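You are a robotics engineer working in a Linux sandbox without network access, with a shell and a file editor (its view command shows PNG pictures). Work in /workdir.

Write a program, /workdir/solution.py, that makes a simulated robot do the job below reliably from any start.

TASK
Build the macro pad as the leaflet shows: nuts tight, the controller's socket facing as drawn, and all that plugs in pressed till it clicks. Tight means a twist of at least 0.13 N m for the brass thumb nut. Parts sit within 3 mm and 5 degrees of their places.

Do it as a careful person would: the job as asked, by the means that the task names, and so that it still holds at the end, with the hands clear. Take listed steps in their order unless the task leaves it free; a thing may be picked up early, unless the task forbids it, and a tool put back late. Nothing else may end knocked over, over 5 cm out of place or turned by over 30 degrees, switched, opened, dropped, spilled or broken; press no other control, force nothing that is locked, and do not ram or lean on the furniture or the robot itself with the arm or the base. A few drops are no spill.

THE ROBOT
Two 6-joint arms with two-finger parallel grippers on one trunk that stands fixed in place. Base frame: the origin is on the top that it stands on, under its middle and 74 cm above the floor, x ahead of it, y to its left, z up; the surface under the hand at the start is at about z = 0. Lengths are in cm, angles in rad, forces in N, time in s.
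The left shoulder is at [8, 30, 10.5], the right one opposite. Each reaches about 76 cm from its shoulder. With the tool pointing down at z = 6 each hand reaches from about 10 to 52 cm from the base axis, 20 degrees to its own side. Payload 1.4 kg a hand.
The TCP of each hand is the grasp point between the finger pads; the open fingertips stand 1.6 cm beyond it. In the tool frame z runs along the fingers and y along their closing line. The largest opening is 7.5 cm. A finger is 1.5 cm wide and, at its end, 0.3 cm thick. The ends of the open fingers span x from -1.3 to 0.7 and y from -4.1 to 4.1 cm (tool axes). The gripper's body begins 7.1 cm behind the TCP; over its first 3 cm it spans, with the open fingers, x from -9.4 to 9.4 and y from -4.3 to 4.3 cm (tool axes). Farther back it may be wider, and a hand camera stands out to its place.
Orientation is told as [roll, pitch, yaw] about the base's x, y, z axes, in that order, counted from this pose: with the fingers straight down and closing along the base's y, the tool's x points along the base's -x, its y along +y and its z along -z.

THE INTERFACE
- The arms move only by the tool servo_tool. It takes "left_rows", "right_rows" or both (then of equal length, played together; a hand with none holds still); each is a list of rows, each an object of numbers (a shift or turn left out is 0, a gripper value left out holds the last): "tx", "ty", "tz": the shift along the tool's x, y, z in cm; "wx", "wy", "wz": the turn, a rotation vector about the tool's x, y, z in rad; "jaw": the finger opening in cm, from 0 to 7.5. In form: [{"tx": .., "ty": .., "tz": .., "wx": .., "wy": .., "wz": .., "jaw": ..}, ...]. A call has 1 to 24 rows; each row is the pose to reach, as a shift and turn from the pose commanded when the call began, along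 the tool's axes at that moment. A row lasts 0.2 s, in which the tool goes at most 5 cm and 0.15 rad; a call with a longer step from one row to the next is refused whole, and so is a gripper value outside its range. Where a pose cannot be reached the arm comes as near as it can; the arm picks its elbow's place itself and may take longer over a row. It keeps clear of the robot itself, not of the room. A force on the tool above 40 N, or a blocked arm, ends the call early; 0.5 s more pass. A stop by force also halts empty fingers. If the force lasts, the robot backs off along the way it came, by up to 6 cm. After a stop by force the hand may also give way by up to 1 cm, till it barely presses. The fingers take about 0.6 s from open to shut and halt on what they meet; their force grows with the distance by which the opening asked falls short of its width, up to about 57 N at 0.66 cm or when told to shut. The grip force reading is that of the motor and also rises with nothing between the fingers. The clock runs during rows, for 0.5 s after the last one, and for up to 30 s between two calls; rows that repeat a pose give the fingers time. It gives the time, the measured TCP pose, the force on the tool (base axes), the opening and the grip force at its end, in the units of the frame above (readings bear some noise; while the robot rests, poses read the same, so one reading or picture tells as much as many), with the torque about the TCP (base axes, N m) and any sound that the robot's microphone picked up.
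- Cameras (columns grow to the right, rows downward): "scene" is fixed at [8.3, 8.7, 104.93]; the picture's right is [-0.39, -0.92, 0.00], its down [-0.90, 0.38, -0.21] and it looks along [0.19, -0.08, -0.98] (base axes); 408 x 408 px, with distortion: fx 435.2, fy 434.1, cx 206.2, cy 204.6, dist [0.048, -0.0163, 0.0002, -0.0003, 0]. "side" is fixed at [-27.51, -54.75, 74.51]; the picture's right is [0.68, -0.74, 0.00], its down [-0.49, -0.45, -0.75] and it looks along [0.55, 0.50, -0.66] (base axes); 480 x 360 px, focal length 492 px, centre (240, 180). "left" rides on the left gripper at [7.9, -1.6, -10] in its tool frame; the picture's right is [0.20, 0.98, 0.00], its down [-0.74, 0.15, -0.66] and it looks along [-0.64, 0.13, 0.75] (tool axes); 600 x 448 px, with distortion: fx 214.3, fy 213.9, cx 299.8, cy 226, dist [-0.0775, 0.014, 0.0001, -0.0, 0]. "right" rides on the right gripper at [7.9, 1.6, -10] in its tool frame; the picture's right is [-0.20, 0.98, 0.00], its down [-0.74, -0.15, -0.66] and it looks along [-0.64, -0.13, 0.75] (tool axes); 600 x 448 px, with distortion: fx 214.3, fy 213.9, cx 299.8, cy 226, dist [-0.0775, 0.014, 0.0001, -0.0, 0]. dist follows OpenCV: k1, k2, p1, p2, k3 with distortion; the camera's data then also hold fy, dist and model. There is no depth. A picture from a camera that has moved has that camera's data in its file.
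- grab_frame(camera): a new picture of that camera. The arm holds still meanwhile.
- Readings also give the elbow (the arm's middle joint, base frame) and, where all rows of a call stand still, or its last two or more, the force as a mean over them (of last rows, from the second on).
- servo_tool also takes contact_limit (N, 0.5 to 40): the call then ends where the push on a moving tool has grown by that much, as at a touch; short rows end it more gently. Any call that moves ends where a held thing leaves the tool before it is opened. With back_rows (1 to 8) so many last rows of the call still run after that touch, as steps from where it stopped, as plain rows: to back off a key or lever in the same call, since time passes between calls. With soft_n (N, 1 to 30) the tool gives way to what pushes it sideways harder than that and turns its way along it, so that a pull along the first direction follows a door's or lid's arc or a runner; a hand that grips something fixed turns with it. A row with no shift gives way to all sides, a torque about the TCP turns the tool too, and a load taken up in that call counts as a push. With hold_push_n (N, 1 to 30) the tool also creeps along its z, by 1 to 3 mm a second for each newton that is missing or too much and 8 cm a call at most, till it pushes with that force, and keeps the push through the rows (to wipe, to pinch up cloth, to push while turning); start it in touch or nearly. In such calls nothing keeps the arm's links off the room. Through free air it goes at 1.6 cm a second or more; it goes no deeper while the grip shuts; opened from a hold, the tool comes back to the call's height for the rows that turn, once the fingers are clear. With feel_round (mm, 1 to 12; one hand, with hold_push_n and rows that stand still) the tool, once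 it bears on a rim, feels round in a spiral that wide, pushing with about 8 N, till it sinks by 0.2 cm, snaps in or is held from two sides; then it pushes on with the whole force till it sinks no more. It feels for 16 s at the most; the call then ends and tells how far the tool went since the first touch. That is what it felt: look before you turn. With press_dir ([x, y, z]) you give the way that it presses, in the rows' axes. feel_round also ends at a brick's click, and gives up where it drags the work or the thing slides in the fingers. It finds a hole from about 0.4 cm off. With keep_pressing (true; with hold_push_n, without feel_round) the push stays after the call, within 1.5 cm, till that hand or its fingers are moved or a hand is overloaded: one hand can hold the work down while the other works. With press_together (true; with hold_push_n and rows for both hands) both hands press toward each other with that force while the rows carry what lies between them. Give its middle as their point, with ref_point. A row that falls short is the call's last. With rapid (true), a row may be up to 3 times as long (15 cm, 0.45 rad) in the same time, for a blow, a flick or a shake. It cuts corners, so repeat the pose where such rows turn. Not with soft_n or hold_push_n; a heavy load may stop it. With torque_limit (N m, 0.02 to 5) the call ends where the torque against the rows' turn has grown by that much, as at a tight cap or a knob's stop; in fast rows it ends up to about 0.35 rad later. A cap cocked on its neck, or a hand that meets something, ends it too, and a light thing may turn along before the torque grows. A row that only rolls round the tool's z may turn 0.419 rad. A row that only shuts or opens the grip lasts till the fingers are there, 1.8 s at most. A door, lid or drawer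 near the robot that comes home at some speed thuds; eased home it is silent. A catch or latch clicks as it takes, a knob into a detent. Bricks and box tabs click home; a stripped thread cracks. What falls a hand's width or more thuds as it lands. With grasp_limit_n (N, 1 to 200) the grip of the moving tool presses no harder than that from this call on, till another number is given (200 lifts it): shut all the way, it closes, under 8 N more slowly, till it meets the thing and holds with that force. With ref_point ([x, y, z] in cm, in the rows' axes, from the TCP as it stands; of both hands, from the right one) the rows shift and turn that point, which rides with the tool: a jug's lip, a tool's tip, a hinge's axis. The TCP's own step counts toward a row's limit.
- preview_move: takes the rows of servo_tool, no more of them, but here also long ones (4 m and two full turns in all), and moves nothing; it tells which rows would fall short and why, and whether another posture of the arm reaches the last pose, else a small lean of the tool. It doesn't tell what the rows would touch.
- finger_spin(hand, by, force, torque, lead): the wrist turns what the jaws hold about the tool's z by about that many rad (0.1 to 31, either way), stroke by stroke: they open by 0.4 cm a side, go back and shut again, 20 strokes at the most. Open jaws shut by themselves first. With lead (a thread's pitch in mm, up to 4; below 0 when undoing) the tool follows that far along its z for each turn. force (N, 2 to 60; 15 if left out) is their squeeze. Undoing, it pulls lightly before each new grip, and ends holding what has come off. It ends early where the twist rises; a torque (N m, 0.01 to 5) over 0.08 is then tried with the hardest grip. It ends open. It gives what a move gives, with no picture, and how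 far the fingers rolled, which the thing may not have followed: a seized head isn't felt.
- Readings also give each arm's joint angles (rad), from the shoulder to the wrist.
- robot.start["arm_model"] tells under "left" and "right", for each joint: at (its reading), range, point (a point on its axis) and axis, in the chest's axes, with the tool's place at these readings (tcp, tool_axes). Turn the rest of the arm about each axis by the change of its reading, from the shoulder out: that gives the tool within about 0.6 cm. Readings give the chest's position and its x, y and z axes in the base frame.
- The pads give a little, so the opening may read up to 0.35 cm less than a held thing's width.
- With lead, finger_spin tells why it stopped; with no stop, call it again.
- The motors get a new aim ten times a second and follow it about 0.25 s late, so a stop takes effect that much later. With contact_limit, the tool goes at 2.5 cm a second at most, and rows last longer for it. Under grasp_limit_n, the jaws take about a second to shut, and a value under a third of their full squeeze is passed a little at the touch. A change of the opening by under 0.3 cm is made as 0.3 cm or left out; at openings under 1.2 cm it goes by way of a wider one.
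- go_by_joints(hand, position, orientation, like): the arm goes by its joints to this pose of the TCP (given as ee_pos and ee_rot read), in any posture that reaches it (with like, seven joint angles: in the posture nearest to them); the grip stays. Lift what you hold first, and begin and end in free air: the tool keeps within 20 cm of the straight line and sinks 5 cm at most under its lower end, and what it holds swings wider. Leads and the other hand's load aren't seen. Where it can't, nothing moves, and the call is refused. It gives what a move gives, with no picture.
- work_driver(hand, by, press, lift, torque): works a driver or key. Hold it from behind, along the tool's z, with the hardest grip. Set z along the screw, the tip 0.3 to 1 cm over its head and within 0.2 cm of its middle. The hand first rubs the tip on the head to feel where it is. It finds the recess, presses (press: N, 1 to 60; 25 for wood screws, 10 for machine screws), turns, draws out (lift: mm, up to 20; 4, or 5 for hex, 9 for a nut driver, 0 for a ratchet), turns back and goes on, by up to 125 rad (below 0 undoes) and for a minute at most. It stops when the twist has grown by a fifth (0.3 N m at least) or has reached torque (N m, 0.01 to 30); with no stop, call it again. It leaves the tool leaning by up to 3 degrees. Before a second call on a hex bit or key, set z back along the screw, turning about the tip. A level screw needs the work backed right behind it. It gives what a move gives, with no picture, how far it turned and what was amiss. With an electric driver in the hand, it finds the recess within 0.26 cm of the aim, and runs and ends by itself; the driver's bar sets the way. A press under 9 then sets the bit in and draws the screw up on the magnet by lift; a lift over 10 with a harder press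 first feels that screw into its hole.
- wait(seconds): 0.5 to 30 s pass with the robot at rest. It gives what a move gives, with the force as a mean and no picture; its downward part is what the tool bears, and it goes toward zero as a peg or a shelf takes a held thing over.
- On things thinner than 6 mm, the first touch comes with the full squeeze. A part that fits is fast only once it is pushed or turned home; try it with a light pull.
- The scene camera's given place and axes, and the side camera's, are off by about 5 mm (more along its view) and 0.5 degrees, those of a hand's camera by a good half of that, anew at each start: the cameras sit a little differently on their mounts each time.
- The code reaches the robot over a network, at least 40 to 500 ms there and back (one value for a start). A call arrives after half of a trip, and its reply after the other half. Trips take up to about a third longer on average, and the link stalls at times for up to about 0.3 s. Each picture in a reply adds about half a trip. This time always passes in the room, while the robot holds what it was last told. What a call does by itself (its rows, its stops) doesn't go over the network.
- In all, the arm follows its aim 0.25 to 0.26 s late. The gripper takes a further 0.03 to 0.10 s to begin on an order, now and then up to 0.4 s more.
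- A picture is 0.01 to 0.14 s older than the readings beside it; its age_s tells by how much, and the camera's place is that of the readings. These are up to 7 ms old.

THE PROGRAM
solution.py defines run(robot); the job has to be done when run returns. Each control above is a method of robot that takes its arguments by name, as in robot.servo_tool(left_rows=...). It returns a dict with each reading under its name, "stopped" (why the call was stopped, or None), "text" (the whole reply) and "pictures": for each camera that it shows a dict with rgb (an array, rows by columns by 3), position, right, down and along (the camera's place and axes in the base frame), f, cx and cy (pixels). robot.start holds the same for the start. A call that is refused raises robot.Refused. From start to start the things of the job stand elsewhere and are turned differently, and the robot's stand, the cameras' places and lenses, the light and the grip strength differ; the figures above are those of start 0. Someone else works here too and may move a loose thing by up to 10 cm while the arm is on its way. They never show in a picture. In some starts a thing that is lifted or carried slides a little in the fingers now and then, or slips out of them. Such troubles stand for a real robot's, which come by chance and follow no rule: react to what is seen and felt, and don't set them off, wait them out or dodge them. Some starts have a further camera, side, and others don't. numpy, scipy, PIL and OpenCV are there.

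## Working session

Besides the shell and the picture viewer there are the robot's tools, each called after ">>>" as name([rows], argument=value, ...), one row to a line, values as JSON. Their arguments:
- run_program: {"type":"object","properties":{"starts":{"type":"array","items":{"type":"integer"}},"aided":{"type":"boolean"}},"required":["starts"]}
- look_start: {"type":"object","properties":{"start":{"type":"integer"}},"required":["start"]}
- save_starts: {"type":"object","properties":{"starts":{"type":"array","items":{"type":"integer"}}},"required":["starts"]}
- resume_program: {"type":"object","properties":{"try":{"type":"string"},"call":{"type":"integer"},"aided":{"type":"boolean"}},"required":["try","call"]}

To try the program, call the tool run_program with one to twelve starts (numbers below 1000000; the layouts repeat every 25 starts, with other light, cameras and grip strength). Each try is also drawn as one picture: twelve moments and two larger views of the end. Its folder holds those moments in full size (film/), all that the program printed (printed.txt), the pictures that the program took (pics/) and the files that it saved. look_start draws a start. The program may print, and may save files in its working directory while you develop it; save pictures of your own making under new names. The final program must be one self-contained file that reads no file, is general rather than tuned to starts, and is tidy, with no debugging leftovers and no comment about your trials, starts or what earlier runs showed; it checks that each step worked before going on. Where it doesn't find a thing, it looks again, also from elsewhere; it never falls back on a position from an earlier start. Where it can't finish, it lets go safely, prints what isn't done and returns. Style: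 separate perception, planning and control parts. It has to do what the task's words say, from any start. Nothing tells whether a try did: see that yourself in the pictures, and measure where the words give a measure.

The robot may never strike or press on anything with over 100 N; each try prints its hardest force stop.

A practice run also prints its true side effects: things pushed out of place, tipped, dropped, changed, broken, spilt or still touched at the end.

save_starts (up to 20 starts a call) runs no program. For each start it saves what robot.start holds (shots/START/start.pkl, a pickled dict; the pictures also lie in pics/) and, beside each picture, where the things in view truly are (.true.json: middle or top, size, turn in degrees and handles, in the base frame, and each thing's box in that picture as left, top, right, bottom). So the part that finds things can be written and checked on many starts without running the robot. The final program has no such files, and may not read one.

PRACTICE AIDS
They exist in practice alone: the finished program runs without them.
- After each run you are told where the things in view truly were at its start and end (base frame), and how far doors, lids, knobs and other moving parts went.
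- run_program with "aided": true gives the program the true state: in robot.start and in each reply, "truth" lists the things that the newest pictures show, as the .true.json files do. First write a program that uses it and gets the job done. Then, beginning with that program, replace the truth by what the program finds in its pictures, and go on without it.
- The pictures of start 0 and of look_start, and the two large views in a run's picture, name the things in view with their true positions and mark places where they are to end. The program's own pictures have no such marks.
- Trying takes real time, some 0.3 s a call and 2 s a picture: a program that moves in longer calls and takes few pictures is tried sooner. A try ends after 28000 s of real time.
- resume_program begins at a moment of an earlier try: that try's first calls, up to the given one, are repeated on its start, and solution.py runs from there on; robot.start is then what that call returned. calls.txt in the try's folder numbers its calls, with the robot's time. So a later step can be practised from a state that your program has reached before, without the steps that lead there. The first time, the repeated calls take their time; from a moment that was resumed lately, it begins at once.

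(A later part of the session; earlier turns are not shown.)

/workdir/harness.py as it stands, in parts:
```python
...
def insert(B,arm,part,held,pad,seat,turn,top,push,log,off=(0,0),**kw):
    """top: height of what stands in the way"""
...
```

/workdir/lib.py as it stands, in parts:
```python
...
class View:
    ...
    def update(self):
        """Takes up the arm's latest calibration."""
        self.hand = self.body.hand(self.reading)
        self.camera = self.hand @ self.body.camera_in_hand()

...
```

```bash
cd /workdir; cat src/33_parts.py src/34_atlas.py src/40_scene.py tparts.py dev.py
```

```text
# ================================================================ perception: small parts

BLOB_HEIGHT = 0.75
ON_TABLE = np.array([0.5, 0.5, 0.03, 0.005, 0.005, 0.3])      # how far a part on the table may be from a first guess


def find_blobs(view, shade):
    """The places of the patches of a shade that are about as large as a small part."""
    low, high = np.array(SHADES[shade], np.float32).T
    mask = cv2.inRange(view.tones, low - TONE_BLUR / 2, high + TONE_BLUR / 2) & (255 * (view.clearance > 2)).astype(np.uint8)
    _, _, stats, middles = cv2.connectedComponentsWithStats(cv2.morphologyEx(mask, cv2.MORPH_CLOSE, np.ones((5, 5))))
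    places = view.on_plane(middles[1:], BLOB_HEIGHT)
    scales = view.lens.focal[0] / carry(inverse(view.camera), places)[:, 2]
    areas, spans = stats[1:, 4] / scales ** 2, stats[1:, 2:4].max(1) / scales
    return places[(areas > 0.35) & (stats[1:, 4] > 8) & (spans < 6.5) & (view.sharpness(places) > 3)]


def closest_views(views, place, count):
    """The views that show a small place best."""
    ring = place + disc(1.2, 0)[::3]
    worth = np.array([view.sharpness(place) * (view.camera[2, 3] / norm(view.camera[:3, 3] - place))
                      * view.shows(view.project(ring), 3).mean() ** 2 for view in views])
    return [views[i] for i in np.argsort(-worth)[:count] if worth[i] > max(1.0, 0.55 * worth.max())]


def resemblance(view, part, frame):
    """How well a drawing of the part's colour at this pose matches the view: 1 at best."""
    pixels = view.project(carry(frame, part.corners))
    corner = np.floor(pixels.min(0)) - 4
    width, height = np.minimum(np.ceil(pixels.max(0)) + 5 - corner, 200).astype(int)
    drawing = np.zeros((3 * height, 3 * width), np.uint8)
    for solid, value in [(part.corners, 255)] + [(solid, 0) for solid in part.trim]:
        fill_hull(drawing, 3 * (view.project(carry(frame, solid)) - corner) + 1, value)
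    drawn = cv2.GaussianBlur(cv2.resize(drawing, (width, height), interpolation=cv2.INTER_AREA) / 255, (0, 0), 1.0)
    window = np.stack(np.meshgrid(np.arange(width), np.arange(height)), -1) + corner
    shown, rgb = view.shows(window, 2), sample(view.rgb, window)
    drawn, tone = drawn[shown], tones(rgb[shown])
    own = likeness(tone, part.shades[0]) * drawn
    if own.sum() < 3:
        return 0.0
    tint = (tone - NEUTRAL) * ([1, 0, 0] if part is KNOB else [0, 1, 2])
    usual = own @ tint / own.sum()
    seen = np.clip(tint @ usual / (usual @ usual), 0, 1)
    return (1 - ((seen - drawn) ** 2).sum() / (drawn ** 2).sum()) * min(1.0, 2.5 * own.sum() / drawn.sum())


def fit_part(views, part, place):
    """The pose on the table near a place at which a part best matches the views, and how well it does."""
    fits = []
    for yaw in np.arange(0, math.pi / max(part.turns // 2, 1), 0.53) if part.turns else [0]:
        frame, _, _, agreeing, shown = fit_rims(views, part, flat_pose(*place[:2], 0, yaw), ON_TABLE, (8, 5, 4, 3, 2))
        for turned in (frame, frame @ HALF_TURN) if part.turns == 1 else (frame,):
            looks = np.mean([resemblance(view, part, turned) for view in views])
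            fits.append((0.75 * looks + 0.25 * agreeing / max(shown, 20), levelled(turned, 0)))
    return max(fits, key=lambda fit: fit[0])


# ================================================================ perception: the arms' errors

TIE_HEIGHT = 1.0
VIEW_NOISE = np.array([0.04] * 3 + [0.0025] * 3)      # what the arm's model leaves open in any one view


def tie_points(views):
    """Corners that two views both show: (view, other view, pixels in the one, pixels in the other)."""
    grid, half, reach = Grid(0.2, (-4, 50), (-90, 50)), 10, 18
    points, maps = grid.points(TIE_HEIGHT), []
    for view in views:
        pixels = view.project(points)
        clear = view.shows(pixels, 3) & (view.sharpness(points) > 3.5)
        flat = np.clip(sample(view.rgb, pixels), 0, 255).astype(np.uint8) * clear[..., None]
        clear = cv2.erode(clear.astype(np.uint8), np.ones((2 * half + 1,) * 2), borderValue=0)
        strength = sum(cv2.cornerMinEigenVal(np.ascontiguousarray(flat[..., c]), 7) for c in range(3)) * clear
        peaks = np.argwhere((strength == cv2.dilate(strength, np.ones((15, 15)))) & (strength > 1.5e-3))
        maps.append((flat, clear, peaks))
        view.forget()
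    ties = []
    for i, j in itertools.combinations(range(len(views)), 2):
        (flat, _, peaks), (other, clear, _), pairs = maps[i], maps[j], []
        for row, column in peaks[clear[tuple(peaks.T)] > 0]:
            top, left = max(row - half - reach, 0), max(column - half - reach, 0)
            patch = flat[row - half:row + half + 1, column - half:column + half + 1]
            score = cv2.matchTemplate(other[top:row + half + reach + 1, left:column + half + reach + 1],
                                      patch, cv2.TM_CCOEFF_NORMED)
            _, best, _, at = cv2.minMaxLoc(score)
            if best > 0.7 and cv2.circle(score, at, 6, -1, -1).max() < best - 0.08:
                pairs.append([(column, row), (left + at[0] + half, top + at[1] + half)])
        if pairs:
            places = np.insert(grid.place(pairs), 2, TIE_HEIGHT, -1)
            ties.append((views[i], views[j], views[i].project(places[:, 0]), views[j].project(places[:, 1])))
    return ties


class Landmark:
    """A plate that stays where it is while views are taken of it."""

    def __init__(self, frame, rest_heights=()):
        self.frame, self.rest_heights, self.sightings = frame, rest_heights, []


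class Atlas:
    """Finds the arms' errors, and the landmarks' poses with them, from what the views agree on."""

    def __init__(self, bodies):
        self.bodies, self.views, self.landmarks = bodies, [], []
        self.size = len(Body.SPREAD)

    def _span(self, view):
        first = self.bodies.index(view.body) * self.size
        return slice(first, first + self.size)

    def _step(self, curvature, slope):
        """Adds what is known of the errors beforehand, and moves them to where all agrees best."""
        count = len(self.bodies) * self.size
        firmness = np.tile(Body.SPREAD ** -2, len(self.bodies))
        curvature[np.arange(count), np.arange(count)] += firmness
        slope[:count] += firmness * np.concatenate([body.errors for body in self.bodies])
        for index, body in enumerate(self.bodies):      # straight ahead of an arm, its readings are out by millimetres only
            span, ahead = slice(index * self.size, (index + 1) * self.size), np.r_[body.chain.foot + [34, 0], 12]
            effect = (adjoint(shifted(*-ahead)) @ body.error_twists(tool_pose(ahead)))[:3]
            curvature[span, span] += effect.T @ effect / 0.5 ** 2
            slope[span] += effect.T @ (body.hand(tool_pose(ahead))[:3, 3] - ahead) / 0.5 ** 2
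        step = -np.linalg.solve(curvature, slope)
        for body, change in zip(self.bodies, step[:count].reshape(-1, self.size)):
            body.errors += change
        for view in self.views:
            view.update()
        return step[count:]

    def settle_ties(self, ties):
        """A first calibration, to a few millimetres."""
        count = len(self.bodies) * self.size
        for scale in (2.0, 1.2, 0.8, 0.5, 0.35, 0.25, 0.2):
            twists = {id(view): view.body.error_twists(view.reading) for view in self.views}
            curvature, slope = np.zeros((count, count)), np.zeros(count)
            for first, second, *pixels in ties:
                gap, parallax, effect = 0, 0, np.zeros((len(pixels[0]), 2, count))
                for view, seen, sign in zip((first, second), pixels, (1, -1)):
                    spot = view.on_plane(seen, TIE_HEIGHT)
                    lean = (spot - view.camera[:3, 3])[:, :2] / (TIE_HEIGHT - view.camera[2, 3])
                    twist = twists[id(view)]
                    moved = twist[:3] + np.cross(twist[3:].T, spot[:, None]).transpose(0, 2, 1)
                    effect[:, :, self._span(view)] += sign * (moved[:, :2] - lean[:, :, None] * moved[:, 2:])
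                    gap, parallax = gap + sign * spot[:, :2], parallax + sign * lean
                firm = np.linalg.inv(scale ** 2 * np.eye(2) + 0.6 ** 2 * parallax[:, :, None] * parallax[:, None])
                firm /= 1 + np.einsum("ni,nij,nj->n", gap, firm, gap)[:, None, None]
                curvature += np.einsum("nia,nib->ab", effect, firm @ effect, optimize=True)
                slope += np.einsum("nia,nij,nj->a", effect, firm, gap)
            self._step(curvature, slope)

    def settle(self, rounds=3):
        """The fine calibration, from the plates' outlines."""
        count = len(self.bodies) * self.size
        total = count + 6 * len(self.landmarks)
        twists = {id(view): view.body.error_twists(view.reading) for view in self.views}
        for _ in range(rounds):
            curvature, slope = np.zeros((total, total)), np.zeros(total)
            for index, mark in enumerate(self.landmarks):
                own = slice(count + 6 * index, count + 6 * index + 6)
                into_mark = adjoint(inverse(mark.frame))
                for sighting in mark.sightings:
                    firm, pull = sighting.linearised(mark.frame)
                    span, effect = self._span(sighting.view), -into_mark @ twists[id(sighting.view)]
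                    curvature[own, own] += firm
                    curvature[own, span] += firm @ effect
                    curvature[span, own] += effect.T @ firm
                    curvature[span, span] += effect.T @ firm @ effect
                    slope[own] += pull
                    slope[span] += effect.T @ pull
                firm, pull = resting(mark.frame, mark.rest_heights)
                curvature[own, own] += firm
                slope[own] += pull
            for mark, step in zip(self.landmarks, self._step(curvature, slope).reshape(-1, 6)):
                mark.frame = mark.frame @ twisted(step)


def resting(frame, heights):
    """Curvature and slope that draw a plate that is nearly level to the nearest height at which it can rest."""
    gap = np.zeros(6)
    spread = np.array([3.0, 3.0, 3.0, 0.5, 0.5, 0.5])
    if len(heights) and tilt_of(frame) < 0.06:
        lean = frame[:3, :3].T @ UP
        gap[2:5] = min((frame[2, 3] - height for height in heights), key=abs), lean[1], -lean[0]
        spread[2:5] = 0.03, 0.004, 0.002
    firm = np.diag(1 / (spread ** 2 + gap ** 2))
    return firm, firm @ gap


# ================================================================ perception: the whole table

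def table_end(views):
    """The y at which the table ends on the right, as far as it has been seen."""
    grid = Grid(1.0, (0, 48), (-110, -28))
    rgb, worth = mosaic(views, grid, 0.0)
    seen = worth > 0.8
    share = (table_like(tones(rgb)) & seen).sum(0) / np.maximum(seen.sum(0), 8)
    bare = np.convolve(share, np.ones(3) / 3, "same") < 0.15
    return float(grid.y[0, np.nonzero(bare[:-1])[0].max(initial=0)] + 2)


def plate_corners(plate, frame, margin=0.0):
    long, wide = HALF_LENGTH + margin, HALF_WIDTH + margin
    return carry(frame, box_corners((-long, long), (-wide, wide), (0, -plate.thickness)))


class Scene:
    """All that the views have told about the table."""

    def __init__(self, bodies):
        self.atlas = Atlas(bodies)
        self.views = self.atlas.views
        self.marks = {}              # plate: Landmark, for plates that lie open to view
        self.table_end = -40.0       # y of the table's right edge; other furniture stands beyond it
        self.kit_end = 40.0          # y beyond which things belong to another job

    def in_kit(self, x, y):
        return (x > -3) & (y > self.table_end) & (y < self.kit_end)

    def calibrate(self):
        """Finds the arms' errors and the plates in the views of a first survey."""
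        for body in self.atlas.bodies:
            body.mount = shifted(*camera_shift([view for view in self.views if view.body is body])) @ body.mount
        for view in self.views:
            view.update()
            view.mask_robot()
        self.atlas.settle_ties(tie_points(self.views))
        self.table_end = table_end(self.views)
        self.find((TOP_FRAME,), self.views)
        if TOP_FRAME in self.marks:
            self.kit_end = self.marks[TOP_FRAME].frame[1, 3] + 14
        self.find((SWITCH_PLATE, BOARD, SPACER, CORK, BASE), self.views)
        for _ in range(2):
            for plate, mark in self.marks.items():
                mark.sightings = []
                for view in best_views(self.views, mark.frame, 12):
                    self._sight(view, plate, 0.3)
            self.atlas.settle(4)
        for view in self.views:
            view.forget()

    def find(self, plates, views):
        """Searches the views for these plates."""
        others = [mark.frame for plate, mark in self.marks.items() if plate not in plates]
        for plate, (frame, share) in find_plates(views, plates, lambda x, y: self.in_kit(x, y) & (x < 50), others).items():
            if share > 0.45:
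                self.note(plate, frame, (plate.thickness,) if plate is BASE else (STICK_TOP + plate.thickness,))

    def note(self, plate, frame, rest_heights):
        self.marks[plate] = Landmark(frame, rest_heights)
        self.atlas.landmarks.append(self.marks[plate])

    def _sight(self, view, plate, spread):
        mark = self.marks[plate]
        sighting = Sighting(view, plate, mark.frame, spread * np.array([1, 1, 1, 0.1, 0.07, 0.07]))
        if sighting.good:
            mark.sightings.append(sighting)
        return sighting

    def add(self, view):
        """Takes in a new view; gives its sightings of the plates."""
        self.views.append(view)
        shown = [plate for plate, mark in self.marks.items() if best_views([view], mark.frame, 1)]
        sightings = {plate: self._sight(view, plate, 0.2) for plate in shown}
        if any(sighting.good for sighting in sightings.values()):
            self.atlas.settle(1)
        for old in self.views[-8:-3]:
            old.forget()
        return sightings

    def vacant(self, points, views=None):
        """Whether some view sees bare table through each of these points."""
        seen = np.zeros(np.shape(points)[:-1], bool)
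        for view in self.views if views is None else views:
            fresh = "bare" not in view.__dict__
            seen |= (sample(view.bare, view.project(points), cv2.INTER_NEAREST, cv2.BORDER_CONSTANT) > 0) \
                & (view.sharpness(points) > 4)
            if fresh and view not in self.views[-3:]:
                view.forget()
        return seen


import sys; sys.path.insert(0,'/workdir')
from lib import *
from dev import *
import time
NAMES={'brass thumb nut':'nut','blue controller board':'controller','small display':'display'}
out={}
for s in eval(sys.argv[1]):
    V,plates=pickle.load(open(f'v/fine{s}.pkl','rb'))[:2]; t0=time.time()
    T=[(NAMES.get(t['name'],t['name'].replace('key switch','switch')),t) for t in truth(s) if t['name'] not in KEY]
    cy=plates_true(s)['cork']['centre'][1]; rows=[]
    for shade in ('red','yellow','green','blue','purple','black'):
        pl=np.vstack([find_blobs(v,shade) for v in V]); pl=pl[(pl[:,0]>-3)&(pl[:,0]<60)&(pl[:,1]>cy-38)&(pl[:,1]<cy+37)]
        while len(pl):
            near=np.linalg.norm(pl[:,None]-pl,axis=-1)<1.0; i=near.sum(1).argmax(); c=np.median(pl[near[i]],0); n=near[i].sum()
            pl=pl[np.linalg.norm(pl-c,axis=1)>1.6]
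            vs=closest_views(V,c,3)
            if not vs: continue
            fits={p.name:fit_part(vs,p,c) for p in PARTS if p.shades[0]==shade}
            tr=[(nm,t) for nm,t in T if np.hypot(*(np.array(t['centre'][:2])-c[:2]))<1.3]
            rows.append((shade,c,n,fits,tr,vs[0].sharpness(c),crop(vs[0],c,24,3)))
    out[s]=rows,T; print(s,len(rows),round(time.time()-t0),flush=True)
pickle.dump(out,open(f'tmp/parts{sys.argv[2]}.pkl','wb'))
"""development helpers"""
import numpy as np, cv2, json, pickle
from scipy.spatial.transform import Rotation as Rot
R0=np.diag([-1.,1,-1])
def rpy2R(r): return Rot.from_euler('xyz',r).as_matrix()@R0
def R2rpy(R): return Rot.from_matrix(R@R0).as_euler('xyz')
def loadpic(path):
    j=json.load(open(path+'.json')); j['rgb']=cv2.imread(path+'.png')[:,:,::-1].copy(); return j
def KD(p):
    return np.array([[p['f'],0,p['cx']],[0,p.get('fy',p['f']),p['cy']],[0,0,1.]]), np.array(p.get('dist',[0]*5),float)
def camR(p): return np.array([p['right'],p['down'],p['along']],float).T
def proj(p,X):
    K,D=KD(p); Xc=(np.atleast_2d(X)-np.array(p['position']))@camR(p)
    return cv2.projectPoints(Xc,np.zeros(3),np.zeros(3),K,D)[0].reshape(-1,2)
def ray(p,uv):
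    K,D=KD(p); n=cv2.undistortPoints(np.array(uv,float).reshape(-1,1,2),K,D).reshape(-1,2)
    d=np.c_[n,np.ones(len(n))]@camR(p).T; return d/np.linalg.norm(d,axis=1,keepdims=True)
def onplane(p,uv,z=0):
    d=ray(p,uv); o=np.array(p['position']); return o+d*((z-o[2])/d[:,2:3])
def tri(obs):
    A=np.zeros((3,3));b=np.zeros(3)
    for p,uv in obs:
        d=ray(p,uv)[0];M=np.eye(3)-np.outer(d,d);A+=M;b+=M@np.array(p['position'])
    return np.linalg.solve(A,b)
def montage(ims,cols):
    h=max(i.shape[0] for i in ims); w=max(i.shape[1] for i in ims)
    ims=[cv2.copyMakeBorder(i,0,h-i.shape[0],0,w-i.shape[1],cv2.BORDER_CONSTANT) for i in ims]
    while len(ims)%cols: ims.append(np.zeros_like(ims[0]))
    return np.vstack([np.hstack(ims[i:i+cols]) for i in range(0,len(ims),cols)])
def up(im,s): return cv2.resize(im,None,fx=s,fy=s,interpolation=cv2.INTER_CUBIC)
def ortho(p,c,yaw,w,h,S,z):
    """top view centred on c; image right = direction yaw"""
    ex=np.array([np.cos(yaw),np.sin(yaw),0]); ey=np.array([-np.sin(yaw),np.cos(yaw),0])
    a,b=np.meshgrid((np.arange(int(w*S))-(int(w*S)-1)/2)/S,-(np.arange(int(h*S))-(int(h*S)-1)/2)/S)
    X=np.array([c[0],c[1],z])+a[...,None]*ex+b[...,None]*ey
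    uv=proj(p,X.reshape(-1,3)).reshape(*a.shape,2).astype(np.float32)
    return cv2.remap(np.ascontiguousarray(p['rgb'][:,:,::-1]),uv[...,0],uv[...,1],cv2.INTER_CUBIC)
import glob
KEY={'macro pad base':'base','cork sheet':'cork','green circuit board':'board','white spacer':'spacer','macro pad switch plate':'plate','orange top frame':'frame'}
def truth(s):
    th={}
    for f in glob.glob(f'/workdir/shots/{s%25}/pics/*.true.json'):
        for t in json.load(open(f))['things']: th[(t['name'],tuple(t['centre']))]=t
    return list(th.values())
def plates_true(s): return {KEY[t['name']]:t for t in truth(s) if t['name'] in KEY}
def views(s): return pickle.load(open(f'/workdir/v/views{s}.pkl','rb'))
SURVEYED=[0,1,2,3,4,5,6,7,8,9,10,11,12,13,14]
def flat_picture(v,frame,w,h,S):
    import lib
    a,b=np.meshgrid((np.arange(int(w*S))-(int(w*S)-1)/2)/S,-(np.arange(int(h*S))-(int(h*S)-1)/2)/S)
    px=v.project(lib.carry(frame,np.stack([a,b,0*a],-1)))
    return lib.sample(v.raw,px,cv2.INTER_CUBIC)[...,::-1].copy(), v.shows(px)
def crop(v,X,half,scale):
    c=np.round(v.project(np.array([X],float))[0]).astype(int)
    im=cv2.getRectSubPix(np.ascontiguousarray(v.raw[...,::-1]),(2*half+1,2*half+1),(float(c[0]),float(c[1])))
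    return up(im,scale)
```

```bash
cd /workdir; cat src/50_room.py src/55_grasps.py src/60_arm.py src/70_job.py
```

```text
# ================================================================ planning: ways through the air

# The trunk between the arms, as balls (x, y, z, radius).
MAST = np.array([(0, 0, 0, 6.2), (0, 0, 3.5, 6.2), (0, 0, 8, 4.8), (0, 0, 12, 3.8)]
                + [(-0.25 * (z - 12), 0, z, 3.4) for z in range(16, 50, 4)], float)
BENCH_GAP, BENCH_PIPE = 6.4, (3.7, 8.3, 1.1)      # beyond the table's right edge: a bench, and a pipe (gap, z, radius)
LEAFLET_SLOPE = 1.08
CRUISE = 8.6          # the grasp point's height between places
NO_LOAD = np.zeros((0, 4))


def ball_gaps(first, second):
    return np.linalg.norm(first[:, None, :3] - second[:, :3], axis=-1) - first[:, None, 3] - second[:, 3]


def carry_balls(frame, balls):
    return np.c_[carry(frame, balls[:, :3]), balls[:, 3]]


def finger_balls(opening):
    slices = ((0, 0.2, 1.0, 0.6), (-0.7, 0.3, -0.5, 1.3), (-1.2, 0.6, -2.5, 1.7), (-3, 0.8, -4, 1.8),
              (-0.8, 1.0, -5.5, 1.7), (-4.6, 1.0, -5.7, 1.7))
    return np.array([(x, side * (opening / 2 + y), z, radius) for x, y, z, radius in slices for side in (-1, 1)])


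class Room:
    """What the arms have to keep clear of, besides the things on the table."""

    def __init__(self, scene):
        self.scene = scene
        self.leaflets = [(47.0, -200.0, 200.0)]      # x of the foot, y from, y to

    def margin(self, balls):
        """The least gap between these balls and the furniture, the leaflets and the trunk."""
        x, y, z, radius = balls.T
        beyond = self.scene.table_end - y
        gaps = [BENCH_GAP - beyond - radius, np.hypot(BENCH_PIPE[0] - beyond, BENCH_PIPE[1] - z) - BENCH_PIPE[2] - radius,
                ball_gaps(balls, MAST)]
        for foot, low, high in self.leaflets:
            front = (foot - x) * math.sin(LEAFLET_SLOPE) + z * math.cos(LEAFLET_SLOPE)
            beside = np.maximum(low - y, y - high)
            gaps.append(np.where((front > 0) & (beside > 0), np.hypot(front, beside), np.maximum(front, beside)) - radius)
        return min(gap.min() for gap in gaps)

    def clearance(self, body, hand, opening=WIDE_OPEN, load=NO_LOAD, others=NO_LOAD):
        """The least gap of an arm with its hand at this pose to the room, to itself and to other balls."""
        joints = body.posture(hand, 0.015)
        if joints is None:
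            return -math.inf
        links, gripper = body.arm_balls(joints), body.hand_balls(joints)
        moving = np.vstack([gripper[:-2], carry_balls(hand, np.vstack([finger_balls(opening), load]))])
        whole = np.vstack([moving, gripper[-2:], links[11:]])
        return min(self.margin(whole), ball_gaps(moving, links[:10]).min(), ball_gaps(whole, others).min(initial=99) - 1.0)


def raised(body, hand, height):
    """The pose above another at this height; where the arm can't get there, as high as it can."""
    for level in np.arange(height, hand[2, 3], -1.0):
        higher = body.leaning(shifted(z=level - hand[2, 3]) @ hand, 0.2)
        if higher is not None:
            return higher
    return hand


def sweep(body, start, end, inner=None):
    """Poses from one pose to another round the arm's foot, by way of an inner radius if one is given."""
    def polar(hand):
        away = hand[:2, 3] - body.chain.foot
        bearing = math.atan2(away[1], away[0])
        return np.array([norm(away), bearing, hand[2, 3], wrapped(hand_yaw(hand) - bearing)])

    marks = [polar(start), polar(end)]
    leans = [pose(rotation(-UP * hand_yaw(hand)) @ hand[:3, :3]) for hand in (start, end)]
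    if inner is not None:
        marks[1:1] = [np.r_[inner, mark[1], max(mark[2], CRUISE), mark[3]] for mark in marks]
    legs = [max(math.hypot(b[0] - a[0], (b[1] - a[1]) * max(a[0], b[0]), b[2] - a[2]) / 4.0,
                abs(b[1] + b[3] - a[1] - a[3]) / 0.135, abs(b[3] - a[3]) / 0.2, 1e-3) for a, b in zip(marks, marks[1:])]
    count = math.ceil(max(sum(legs), norm(turn_vector(inverse(leans[0]) @ leans[1])) / 0.1))
    stations, path = np.cumsum([0] + legs) / sum(legs), []
    for share in np.arange(1, count) / count:
        reach, bearing, height, turn = (np.interp(share, stations, values) for values in np.array(marks).T)
        spot = body.chain.foot + reach * np.array([math.cos(bearing), math.sin(bearing)])
        hand = flat_pose(*spot, height, bearing + turn) @ blend(*leans, share)
        leant = body.leaning(hand)
        path.append(hand if leant is None else leant)
    return path + [end]


def route(room, body, start, goal, opening=WIDE_OPEN, load=NO_LOAD, others=NO_LOAD):
    """Poses that lead up from the start, across and down to the goal; None if no way is clear."""
    def clear(hand):
        return room.clearance(body, hand, opening, load, others)

    def sag(hand):
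        return CRUISE - 3.6 - carry(hand, load[:, :3])[:, 2].min(initial=99)

    first, last = raised(body, start, CRUISE), raised(body, goal, CRUISE)
    needed = min(2.0, max(clear(first), 0.0), clear(last)) - 0.4
    if needed < -0.4:
        return None
    ways = []
    for inner in (None, 30.0, 22.0):
        path = sweep(body, first, last, inner)
        lack = max(max(needed - clear(hand), sag(hand) - max(sag(first), sag(last), 0)) for hand in path)
        ways.append((lack, [first] + path + [goal]))
        if lack <= 0:
            break
    lack, path = min(ways, key=lambda way: way[0])
    return path if lack < 1.0 else None


class Survey:
    """Chooses the places to look from, so that the table is seen twice and from many postures."""

    GOOD = 4.5      # pixels per cm

    def __init__(self, room):
        self.room, self.grid = room, Grid(2.0)
        self.points = self.grid.points(0.5)
        self.seen = np.zeros(self.grid.shape)
        self.candidates, self.rolls = {}, {"left": [], "right": []}

    def _cover(self, lens, camera, clear):
        pixels = lens.project(carry(inverse(camera), self.points))
        steep = camera[2, 3] / np.linalg.norm(self.points - camera[:3, 3], axis=-1)
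        return clear(pixels) & (level_sharpness(lens, camera, self.points) * steep > self.GOOD)

    def add(self, view):
        self.rolls[view.body.side].append(view.body.joints(view.reading)[5])
        self.seen += self._cover(view.lens, view.camera, lambda pixels: view.shows(pixels, 12))

    def _prepare(self, body, lens):
        free = cv2.erode(beside_gripper(lens, body, WIDE_OPEN), np.ones((25, 25)), borderValue=0)
        found = []
        for reach, bearing, turn, pitch in itertools.product(
                (17, 25, 33, 39), np.radians(np.arange(-100, 101, 20)), (-1.7, -0.85, 0, 0.85, 1.7), (0.25, 0)):
            spot = body.chain.foot + reach * np.array([math.cos(bearing), math.sin(bearing)])
            hand = tool_pose([*spot, 11.5], bearing + turn, pitch)
            joints = body.posture(hand, 0.06)
            if joints is not None:
                cover = self._cover(lens, hand @ body.camera_in_hand(),
                                    lambda pixels: sample(free, pixels, cv2.INTER_NEAREST, cv2.BORDER_CONSTANT) > 0)
                found.append((hand, joints, cover))
        return found

    def next_way(self, body, lens, start, others, wanted, least_gain):
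        """The way to the pose that shows most of the wanted cells still unseen; None if none is worth it."""
        if body.side not in self.candidates:
            self.candidates[body.side] = self._prepare(body, lens)
        need = np.select([self.seen == 0, self.seen == 1], [1.0, 0.3]) * wanted
        need *= (self.grid.y > self.room.scene.table_end) & (np.hypot(self.grid.x, self.grid.y) > 7)
        options, here = self.candidates[body.side], body.chain.solve(start, stretch=True)
        gains = np.array([need[cover].sum() for _, _, cover in options])
        effort = np.array([1 + 0.12 * np.abs(joints - here).max()
                           + 0.3 * (np.abs(self.rolls[body.side] - joints[5]) < 0.6).sum() for _, joints, _ in options])
        for index in np.argsort(-gains / effort):
            hand = options[index][0]
            if gains[index] >= least_gain and self.room.clearance(body, hand, others=others) > 3.5:
                way = route(self.room, body, start, hand, others=others)
                if way is not None:
                    del options[index]
                    return way
        return None


# ================================================================ planning: grasps

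PLATE_OPENING = 2 * HALF_WIDTH + 1.2
PLATE_BITE = 0.5      # how far the fingertips reach past the middle of a plate's edge, if the table lets them


def fingertips(opening):
    return np.vstack([finger_corners(opening, side)[:4] for side in (-1, 1)])


def finger_sweep(opening, width):
    """Points that the fingers' ends take up as they come down open and shut on a thing this wide."""
    across = (width / 2 + 0.35, opening / 2 + 0.1, opening / 2 + 0.5)
    return np.array([(x, side * y, z) for x, z in ((-0.6, 1.4), (0, 1.4), (0.65, 1.4), (-1.2, 0.7), (0.7, 0.7))
                     for y in across for side in (-1, 1)])


def plate_balls(grasp):
    """Balls that fill a held plate, in the hand's frame."""
    return carry_balls(inverse(grasp), np.array([(u, v, 0, 1.2) for u in np.linspace(-9, 9, 7) for v in (-1.8, 1.8)]))


def plate_grasps(plate, frame):
    """Ways to take a plate by its long edges, the handiest first: (cost, the hand in the plate's frame)."""
    grasps = []
    for turn, pitch, u in itertools.product((0, math.pi), (0, -0.2, 0.2, -0.4, 0.4, -0.6, 0.6), (0, -1.2, 1.2, -2.4, 2.4)):
        grasp = shifted(u, 0, -plate.thickness / 2) @ tool_pose([0, 0, 0], turn, pitch) @ shifted(z=PLATE_BITE - FINGERTIP)
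        sunk = max(0.0, -carry(frame @ grasp, fingertips(PLATE_OPENING))[:, 2].min())
        grasp = shifted(z=sunk / frame[2, 2]) @ grasp
        grasps.append((3 * abs(pitch) + 0.3 * abs(u) + 2 * sunk, grasp))
    return sorted(grasps, key=lambda option: option[0])


# ================================================================ control: one arm

ROW_KEYS = ("tx", "ty", "tz", "wx", "wy", "wz")


class Trouble(Exception):
    """A step did not work."""


class Arm:
    """One arm, moved to true poses of its hand."""

    def __init__(self, robot, side):
        self.robot, self.side = robot, side
        self.body = Body(side, robot.start)
        self.table_colour = TABLE_RGB
        self.other = None
        self.load = NO_LOAD
        self._note(robot.start)

    def _note(self, reply):
        self.reading = read_pose(reply, self.side)
        self.opening = reply[self.side + "_width"]
        self.reply = reply
        return reply

    @property
    def hand(self):
        return self.body.hand(self.reading)

    def balls(self):
        joints = self.body.joints(self.reading)
        return np.vstack([self.body.arm_balls(joints), self.body.hand_balls(joints),
                          carry_balls(self.hand, finger_balls(self.opening))])

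    def view_of(self, picture):
        balls = np.vstack([self.body.arm_balls(self.body.joints(self.reading)), self.other.balls(), MAST])
        view = View(picture, self.body, self.reading, self.opening, balls, self.table_colour)
        self.table_colour = view.table
        return view

    def look(self):
        return self.view_of(self.robot.grab_frame(camera=self.side)["pictures"][self.side])

    def play(self, rows, **options):
        return self._note(self.robot.servo_tool(**{self.side + "_rows": rows}, **options))

    def follow(self, hands, jaw=None, stride=4.2, **options):
        """Moves the hand through these poses; False if it was stopped."""
        steps, last = [], self.reading
        for goal in map(self.body.reading_for, hands):
            gap = twist_of(inverse(last) @ goal)
            count = math.ceil(max(norm(gap[:3]) / stride, norm(gap[3:]) / 0.146) - 1e-3)
            steps += [blend(last, goal, (i + 1) / count) for i in range(count)]
            last = goal
        while steps:
            gap = twist_of(inverse(self.reading) @ steps[0])
            count = math.ceil(max(norm(gap[:3]) / 4.9, norm(gap[3:]) / 0.148))
            steps[:0] = [blend(self.reading, steps[0], i / count) for i in range(1, count)]
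            batch, steps = steps[:24], steps[24:]
            rows = [dict(zip(ROW_KEYS, twist_of(inverse(self.reading) @ step).tolist())) for step in batch]
            if jaw is not None:
                rows = [dict(row, jaw=float(jaw)) for row in rows]
            if self.play(rows, **options)["stopped"] or norm(self.reading[:3, 3] - batch[-1][:3, 3]) > 4:
                return False
        return True

    def miss(self, hand, lever=3.0):
        """How far the hand is from a pose, counting a turn by what it does at the lever's end."""
        gap = twist_of(inverse(self.hand) @ hand)
        return math.hypot(norm(gap[:3]), lever * norm(gap[3:]))

    def settle(self, hand, within=0.12, lever=3.0, tries=3):
        """Corrects the hand's pose till it is near enough."""
        for _ in range(tries):
            if self.miss(hand, lever) > within:
                self.follow([hand], stride=1.5)

    def set_jaw(self, opening, **options):
        self.play([{"jaw": float(opening)}], **options)


# ================================================================ control: the job

class Builder:
    def __init__(self, robot):
        self.right, self.left = self.arms = Arm(robot, "right"), Arm(robot, "left")
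        self.right.other, self.left.other = self.left, self.right
        self.scene = Scene([arm.body for arm in self.arms])
        self.room = Room(self.scene)
        self.first_views = [arm.view_of(robot.start["pictures"][arm.side]) for arm in self.arms]
        self.lens = self.first_views[0].lens

    def travel(self, arm, goal, jaw=None):
        opening = max(arm.opening, jaw or 0)
        way = route(self.room, arm.body, arm.hand, goal, opening, arm.load, arm.other.balls())
        if way is None or not arm.follow(way, jaw):
            raise Trouble("the way is blocked")

    def park(self, arm):
        outward = 1 if arm is self.left else -1
        for bearing in outward * np.radians([45, 30, 15, 0]):
            spot = arm.body.chain.foot + 22 * np.array([math.cos(bearing), math.sin(bearing)])
            hand = tool_pose([*spot, 11], bearing)
            if self.room.clearance(arm.body, hand) > 3.5 or bearing == 0:
                if norm(arm.hand[:3, 3] - hand[:3, 3]) > 5:
                    self.travel(arm, hand, WIDE_OPEN)
                return

    def survey(self):
        survey, scene = Survey(self.room), self.scene
        x, y = survey.grid.x, survey.grid.y
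        for view in self.first_views:
            survey.add(view)
            scene.views.append(view)
        for arm, wanted, gain, most in ((self.left, (y > -6) & (y < 28), 4, 5), (self.right, y < 8, 14, 11)):
            for _ in range(most):
                scene.table_end = table_end(scene.views)
                way = survey.next_way(arm.body, self.lens, arm.hand, arm.other.balls(), wanted & (x > 1) & (x < 54), gain)
                if way is None:
                    break
                arm.follow(way)
                scene.views.append(arm.look())
                survey.add(scene.views[-1])
            if arm is self.left:
                self.park(arm)
        scene.calibrate()
```

```bash
cd /workdir; cat harness.py; echo ------; cat runs/011_start12/solution.py; echo -----; cat runs/017_start12/solution.py
```

```text
import sys; sys.path.insert(0,'/workdir')
from lib import *
import pickle,time
np.set_printoptions(suppress=True,linewidth=200,precision=2)
log=open('log.txt','w',buffering=1)
def P(*a): print(*a,file=log)
def show(f): return f"{f[:3,3]} yaw {np.degrees(yaw_of(f)):.1f} lean {np.degrees(f[2,:2])}"
def deg(t): return t*[1,1,1,57.3,57.3,57.3]
def txt(a):
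    r=a.reply; snd=[l for l in r['text'].split('\n') if not l.startswith(('left','right','chest','t:'))]
    return f"stopped={r['stopped']} w={a.opening} gf={r[a.side+'_finger_force']} F={r[a.side+'_contact_force']} t={r['t']} {snd}"
def restore(robot,path):
    data=pickle.load(open(path,'rb')); S,bodies=data[:2]
    r=robot.wait(seconds=.5)
    B=Builder.__new__(Builder); B.arms=[]
    for b in bodies:
        a=Arm.__new__(Arm); a.robot=robot; a.side=b.side; a.body=b; a.table_colour=S.views[-1].table; a.load=NO_LOAD; a._note(r); B.arms.append(a)
    B.right,B.left=B.arms; B.right.other,B.left.other=B.left,B.right
    B.scene=S; B.room=Room(S); B.lens=S.views[0].lens
    return (B,)+tuple(data[2:])
def save(B,path,*more):
    for v in B.scene.views: v.forget()
    pickle.dump((B.scene,[a.body for a in B.arms])+more,open(path,'wb'))
BYNAME={p.name:p for p in LAYERS}
def rekey(S): S.marks={BYNAME[p.name]:m for p,m in S.marks.items()}
TOP=sum(p.thickness for p in LAYERS)
def locate(v,part,guess,spread=(.5,.5,.03,.005,.005,.2),reaches=(8,5,3,2,2)):
    f,_,_,a,b=fit_rims([v],part,guess,spread,reaches); return f,a,b
def take(B,arm,part,xy,yaw,tip,opening,force=200,hyaw=None,pitch=0,touch=False):
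    """hyaw: hand yaw in the part's frame"""
    f=flat_pose(*xy,0,yaw); g=tool_pose([0,0,tip],hyaw,pitch)@shifted(z=-FINGERTIP)
    B.travel(arm,shifted(z=4.5)@f@g,opening)
    v=arm.look(); B.scene.add(v); f2,a,b=locate(v,part,f); P(part.name,'seen',a,b,show(f2))
    f=levelled(f2,0) if part.period else flat_pose(*f2[:2,3],0,yaw)
    h=f@g
    arm.follow([shifted(z=1.5)@h]); arm.settle(shifted(z=1.2)@h,.1)
    arm.follow([h],stride=.7); arm.settle(h,.09,tries=2); P('down',txt(arm),deg(twist_of(inverse(h)@arm.hand)))
    if touch: arm.play([{}]*3,hold_push_n=2); P('touch',txt(arm),deg(twist_of(inverse(h)@arm.hand)))
    v=arm.look(); f2,a,b=locate(v,part,f,(.2,.2,.03,.005,.005,.05),(5,3,2,2)); P('close look',a,b,deg(twist_of(inverse(f)@f2)))
    arm.set_jaw(0,grasp_limit_n=force); P('grip',txt(arm),deg(twist_of(inverse(h)@arm.hand)))
    held=inverse(arm.hand)@f2
    arm.follow([shifted(z=1)@arm.hand,shifted(z=3)@arm.hand],stride=1.5); P('lifted',txt(arm),true_of(arm.reply,part.name.split()[0]))
    v=arm.look(); f3,a,b=locate(v,part,v.hand@held,(.2,.2,.05,.02,.02,.05),(5,3,2,2))
    P('held',deg(twist_of(inverse(g)@inverse(held)))); P('in hand',a,b,deg(twist_of(inverse(v.hand@held)@f3)))
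    return inverse(v.hand)@f3
def see_pad(B,arm,pad):
    v=arm.look(); sg=B.scene.add(v).get(TOP_FRAME)
    f=B.scene.marks[TOP_FRAME].frame
    if sg is not None: P('pad seen',sg.agreeing,sg.shown,deg(twist_of(inverse(f)@sg.frame)))
    f=f if abs(wrapped(yaw_of(f)-yaw_of(pad)))<1.5 else f@HALF_TURN
    P('pad',show(f)); return levelled(f,0),v
def true_of(r,*names):
    return [(t['name'],t['centre'],t['yaw'],t['tilt'])+tuple(f'{k}={t[k]}' for k in t if k not in('name','centre','yaw','tilt','size','box','foot_top_z')) for t in (r.get('truth') or []) if any(n in t['name'] for n in names)]
HOLES=Plate("holes","white",.3,SWITCH_PLATE.windows,two_way=False,holed=False)
_k=(np.abs(HOLES.points[:,0])<7.2)&(np.abs(HOLES.points[:,1])<2.2)
HOLES.points,HOLES.normals,HOLES.vague=HOLES.points[_k],HOLES.normals[_k],HOLES.vague[_k]
def insert(B,arm,part,held,pad,seat,turn,top,push,log,off=(0,0),**kw):
    """top: height of what stands in the way"""
    def goal(p,z): return shifted(z=z)@p@seat@flat_pose(*off,0,turn)@inverse(held)
    up=top-seat[2,3]
    B.travel(arm,goal(pad,up+2)); arm.follow([goal(pad,up+.7)],stride=1)
    pad,v=see_pad(B,arm,pad)
    f3,a,b=locate(v,part,v.hand@held,(.2,.05,.05,.02,.02,.02),(3,2,2)); P('in hand',a,b,deg(twist_of(inverse(v.hand@held)@f3)),'in tool',held[:3,3])
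    v.mask_solid(carry(f3,part.corners))
    for pl,z in ((TOP_FRAME,TOP),(HOLES,TOP-.3)):
        f,a,b=locate(v,pl,pad@shifted(z=z),(.2,.2,.05,.003,.003,.01),(4,3,2,2)); P(pl.name,a,b,deg(twist_of(inverse(pad@seat)@f@shifted(z=-z)@seat)))
    pad=f@shifted(z=-z)
    def where(): return deg(twist_of(inverse(pad@seat@flat_pose(yaw=turn))@arm.hand@held))
    where.frame=pad@flat_pose(yaw=turn)
    arm.settle(goal(pad,up+.25),.08); log('above',where())
    return pad,where
def hop(arm,where,aim,sink,lift):
    d=arm.hand[:3,:3].T@where.frame[:3,:3]@np.r_[aim-where()[:2],0]
    row=lambda z:{'tx':float(d[0]),'ty':float(d[1]),'tz':z}
    arm.play([{'tz':-sink-lift},row(-sink-lift),row(-sink-lift+.1),row(-sink),row(-sink/2),row(0),row(0)])
def hops(arm,where,name,n,sd,down,seed=0,centre=(0,0),sink=.5,lift=.6):
    rng=np.random.default_rng(seed); depth=where()[2]-down+sink; rec=[]
    arm.play([{'tz':depth/2},{'tz':depth},{'tz':depth}])
    for i in range(n+1):
        if i: hop(arm,where,np.array(centre)+rng.normal(0,sd,2),sink,lift)
        w=where(); rec.append(w); P('hop',w,arm.reply[arm.side+'_contact_force'],[t[1:4] for t in true_of(arm.reply,name)],[l for l in arm.reply['text'].split('\n') if not l.startswith(('left','right','chest','t:'))])
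    return rec
def put(B,arm,held,f,opening):
    g=f@inverse(held); B.travel(arm,shifted(z=1.5)@g); arm.follow([shifted(z=.3)@g],stride=.7); arm.play([{}]*3,hold_push_n=2)
    P('put',txt(arm),deg(twist_of(inverse(g)@arm.hand))); arm.set_jaw(opening); arm.follow([shifted(z=3)@arm.hand])
def choose(B,arm,xy,yaw,tip,hyaws,pad,seat,turns,opening):
    out=[]
    for hy in hyaws:
        for turn in turns:
            g=tool_pose([0,0,tip],hy)@shifted(z=-FINGERTIP)
            a,b=flat_pose(*xy,0,yaw)@g,pad@seat@flat_pose(yaw=turn)@g
            c=min(B.room.clearance(arm.body,shifted(z=z)@h,opening) for h in (a,b) for z in (0,4))
            if c>0: out.append((max(abs(arm.body.posture(h,0)[5]) for h in (a,b)),hy,turn))
    P('options',out); return min(out)[1:]
------
import sys; sys.path.insert(0,'/workdir')
from lib import *
import pickle,time
np.set_printoptions(suppress=True,linewidth=200,precision=2)
log=open('log.txt','w',buffering=1)
def P(*a): print(*a,file=log)
def show(f): return f"{f[:3,3]} yaw {np.degrees(yaw_of(f)):.1f} lean {np.degrees(f[2,:2])}"
def run(robot):
    B=Builder(robot); B.survey(); S=B.scene; B.room.leaflets=[(50.,-200,200)]
    pickle.dump((S,[a.body for a in B.arms]),open('scene.pkl','wb'))
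    for p,m in S.marks.items(): P(p.name,show(m.frame),len(m.sightings))
    pad=levelled(S.marks[BASE].frame,0); top=BASE; height=BASE.thickness
    def txt(a): r=a.reply; return f"stopped={r['stopped']} w={a.opening} gf={r[a.side+'_finger_force']} F={r[a.side+'_contact_force']} t={r['t']}"
    for plate in LAYERS[1:]:
        P('=====',plate.name)
        def plan():
            frame=S.marks[plate].frame; best=None
            for cost,g in plate_grasps(plate,frame):
                if best and cost>best[0]: break
                for arm in B.arms:
                    if B.room.clearance(arm.body,frame@g,PLATE_OPENING)<.3 or arm.body.posture(shifted(z=3)@frame@g) is None: continue
                    for flip in ((np.eye(4),HALF_TURN) if plate is not SWITCH_PLATE else (np.eye(4),)):
                        t=pad@flip@shifted(z=height+plate.thickness)
                        if min(B.room.clearance(arm.body,shifted(z=z)@t@g) for z in (0,4))<.3: continue
                        c=cost+.3*(~S.vacant(carry(frame@g,finger_sweep(PLATE_OPENING,5.6)))).sum()+.3*(arm is B.left)
                        if best is None or c<best[0]: best=(c,arm,g,flip)
            return best
        best=plan()
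        if best is None: P('no plan'); return
        c,arm,g,flip=best; P(arm.side,c,show(g))
        if plate is BOARD: pad=pad@flip; flip=np.eye(4)
        B.park(arm.other)
        B.travel(arm,raised(arm.body,S.marks[plate].frame@g,CRUISE),PLATE_OPENING)
        sg=S.add(arm.look())[plate]; P('seen',sg.agreeing,sg.shown,show(sg.frame)); P('mark',show(S.marks[plate].frame))
        frame=sg.frame; h=frame@g; low=carry(h,fingertips(PLATE_OPENING))[:,2].min()
        arm.follow([h@shifted(z=-1.5)]); arm.settle(h@shifted(z=-1.2),.15)
        arm.follow([h],stride=.7); P('down',txt(arm),twist_of(inverse(h)@arm.hand),low)
        if low<.15:
            arm.play([{}]*3,hold_push_n=2); P('touch',txt(arm),twist_of(inverse(h)@arm.hand),carry(arm.hand,fingertips(PLATE_OPENING))[:,2])
        arm.set_jaw(0,grasp_limit_n=15); P('grip',txt(arm),twist_of(inverse(h)@arm.hand))
        held=inverse(arm.hand)@frame; del S.marks[plate]
        arm.follow([shifted(z=1)@arm.hand,shifted(z=3)@arm.hand],stride=1); arm.load=plate_balls(inverse(held)); P('lifted',txt(arm))
        if arm.opening<5: P('lost'); arm.look(); return
        t=pad@flip@shifted(z=height+plate.thickness)
        side=np.sign(arm.body.mount[1,3]); over=t@inverse(held)
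        B.travel(arm,raised(arm.body,shifted(*(-side*6*over[:3,1]))@over,7.5))
        v=arm.look()
        sg=Sighting(v,plate,v.hand@held,[.3,.1,.2,.03,.05,.03],(8,5,3,2,2)); P('in hand',sg.agreeing,sg.shown,twist_of(inverse(v.hand@held)@sg.frame)*[1,1,1,57,57,57])
        held=inverse(v.hand)@sg.frame
        v.mask_solid(plate_corners(plate,sg.frame,.1))
        sp=S.add(v)[top]; P('pad',sp.agreeing,sp.shown,show(sp.frame)); P('mark',show(S.marks[top].frame))
        f=S.marks[top].frame; f=f if abs(wrapped(yaw_of(f)-yaw_of(pad)))<1.5 else f@HALF_TURN
        pad=levelled(f,0); t=pad@flip@shifted(z=height+plate.thickness); goal=t@inverse(held)
        above=POST_TOP-height+.6
        arm.follow([shifted(z=above+1.2)@goal,shifted(z=above+.4)@goal],stride=2); arm.settle(shifted(z=above)@goal,.12,9)
        P('hover',twist_of(inverse(t)@arm.hand@held)*[1,1,1,57,57,57])
        tips=carry(goal,fingertips(5.5))[:,2].min(); end=max(height+.1-tips,.1)
        arm.follow([shifted(z=end)@goal],stride=.5); P('placed',end,txt(arm),twist_of(inverse(t)@arm.hand@held)*[1,1,1,57,57,57])
        v=arm.look(); sg=Sighting(v,plate,v.hand@held,[.3,.1,.2,.03,.05,.03],(8,5,3,2,2)); P('in hand',sg.agreeing,sg.shown,twist_of(inverse(v.hand@held)@sg.frame)*[1,1,1,57,57,57])
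        arm.set_jaw(6.8); arm.load=NO_LOAD
        arm.follow([raised(arm.body,arm.hand,CRUISE)]); del S.marks[top]
        v=arm.look(); sg=Sighting(v,plate,t,[.3,.3,.3,.05,.05,.05],(8,5,3,2,2)); P('result',sg.agreeing,sg.shown,twist_of(inverse(t)@sg.frame)*[1,1,1,57,57,57])
        height+=plate.thickness; top=plate; S.note(plate,sg.frame,(height,)); S.add(v)
    pickle.dump((S,[a.body for a in B.arms],pad),open('scene2.pkl','wb'))
-----
import sys; sys.path.insert(0,'/workdir')
from harness import *
def run(robot):
    B,pad,held=restore(robot,'/workdir/runs/016_start12/s.pkl'); rekey(B.scene); arm=B.right
    def where(): return carry(inverse(pad),carry(arm.hand,[0,0,FINGERTIP])), round(arm.body.joints(arm.reading)[5],2)
    def log(s): P(s,where(),txt(arm),arm.reply['right_torque'],[t[1:3] for t in true_of(arm.reply,'nut','base') if t[1][0]<40],round(time.time()-t0))
    t0=time.time(); pad,v=see_pad(B,arm,pad)
    c=carry(pad,[POST_U,0,0]); bearing=math.atan2(c[1]+30,c[0]-6)
    def at(yaw,tip): return tool_pose([c[0],c[1],tip+FINGERTIP],yaw)
    def rows(hands,jaws): return [dict(zip(ROW_KEYS,twist_of(inverse(arm.reading)@arm.body.reading_for(h)).tolist()),**({} if j is None else {'jaw':j})) for h,j in zip(hands,jaws)]
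    def back(to=1.5):
        y=hand_yaw(arm.hand); n=math.ceil((bearing+to-y)/.38)
        arm.play(rows([at(a,2.6) for a in np.linspace(y,bearing+to,n+1)[1:]],[3.2]*n),rapid=True); arm.settle(at(bearing+to,2.6)); log('back')
    for k in range(4):
        back()
        hs=[at(bearing+1.5,2.6)]*3+[at(a,2.6) for a in np.linspace(bearing+1.5,bearing-1.55,10)[1:]]
        arm.play(rows(hs,[1.55]*len(hs)),rapid=True,torque_limit=.07); log('turn')
        stop=arm.reply['stopped']
        arm.set_jaw(3.2)
        if stop: break
    back(1.0)
    for lim in (.1,.16,.22,.3):
        arm.set_jaw(0); log('grip')
        y=hand_yaw(arm.hand); p=arm.hand[:3,3]
        arm.play(rows([tool_pose(p,y-.05*i) for i in range(1,13)],[None]*12),torque_limit=lim); log(f'tight {lim}')
        arm.set_jaw(3.2); log('open')
    save(B,'s.pkl',pad,held)
```

```bash
cd /workdir; cat > tpa.py <<'EOF'
import sys; sys.path.insert(0,'/workdir')
from lib import *
from dev import *
D={}
for t in 'ab': D.update(pickle.load(open(f'tmp/parts{t}.pkl','rb')))
from collections import Counter
print(Counter(nm for s in D for nm,t in D[s][1]))
EOF
python tpa.py
```

```text
Counter({'nut': 30, 'display': 15, 'red switch': 15, 'green switch': 15, 'blue switch': 15, 'red keycap': 15, 'controller': 14, 'yellow switch': 14, 'yellow keycap': 14, 'green keycap': 3})
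```

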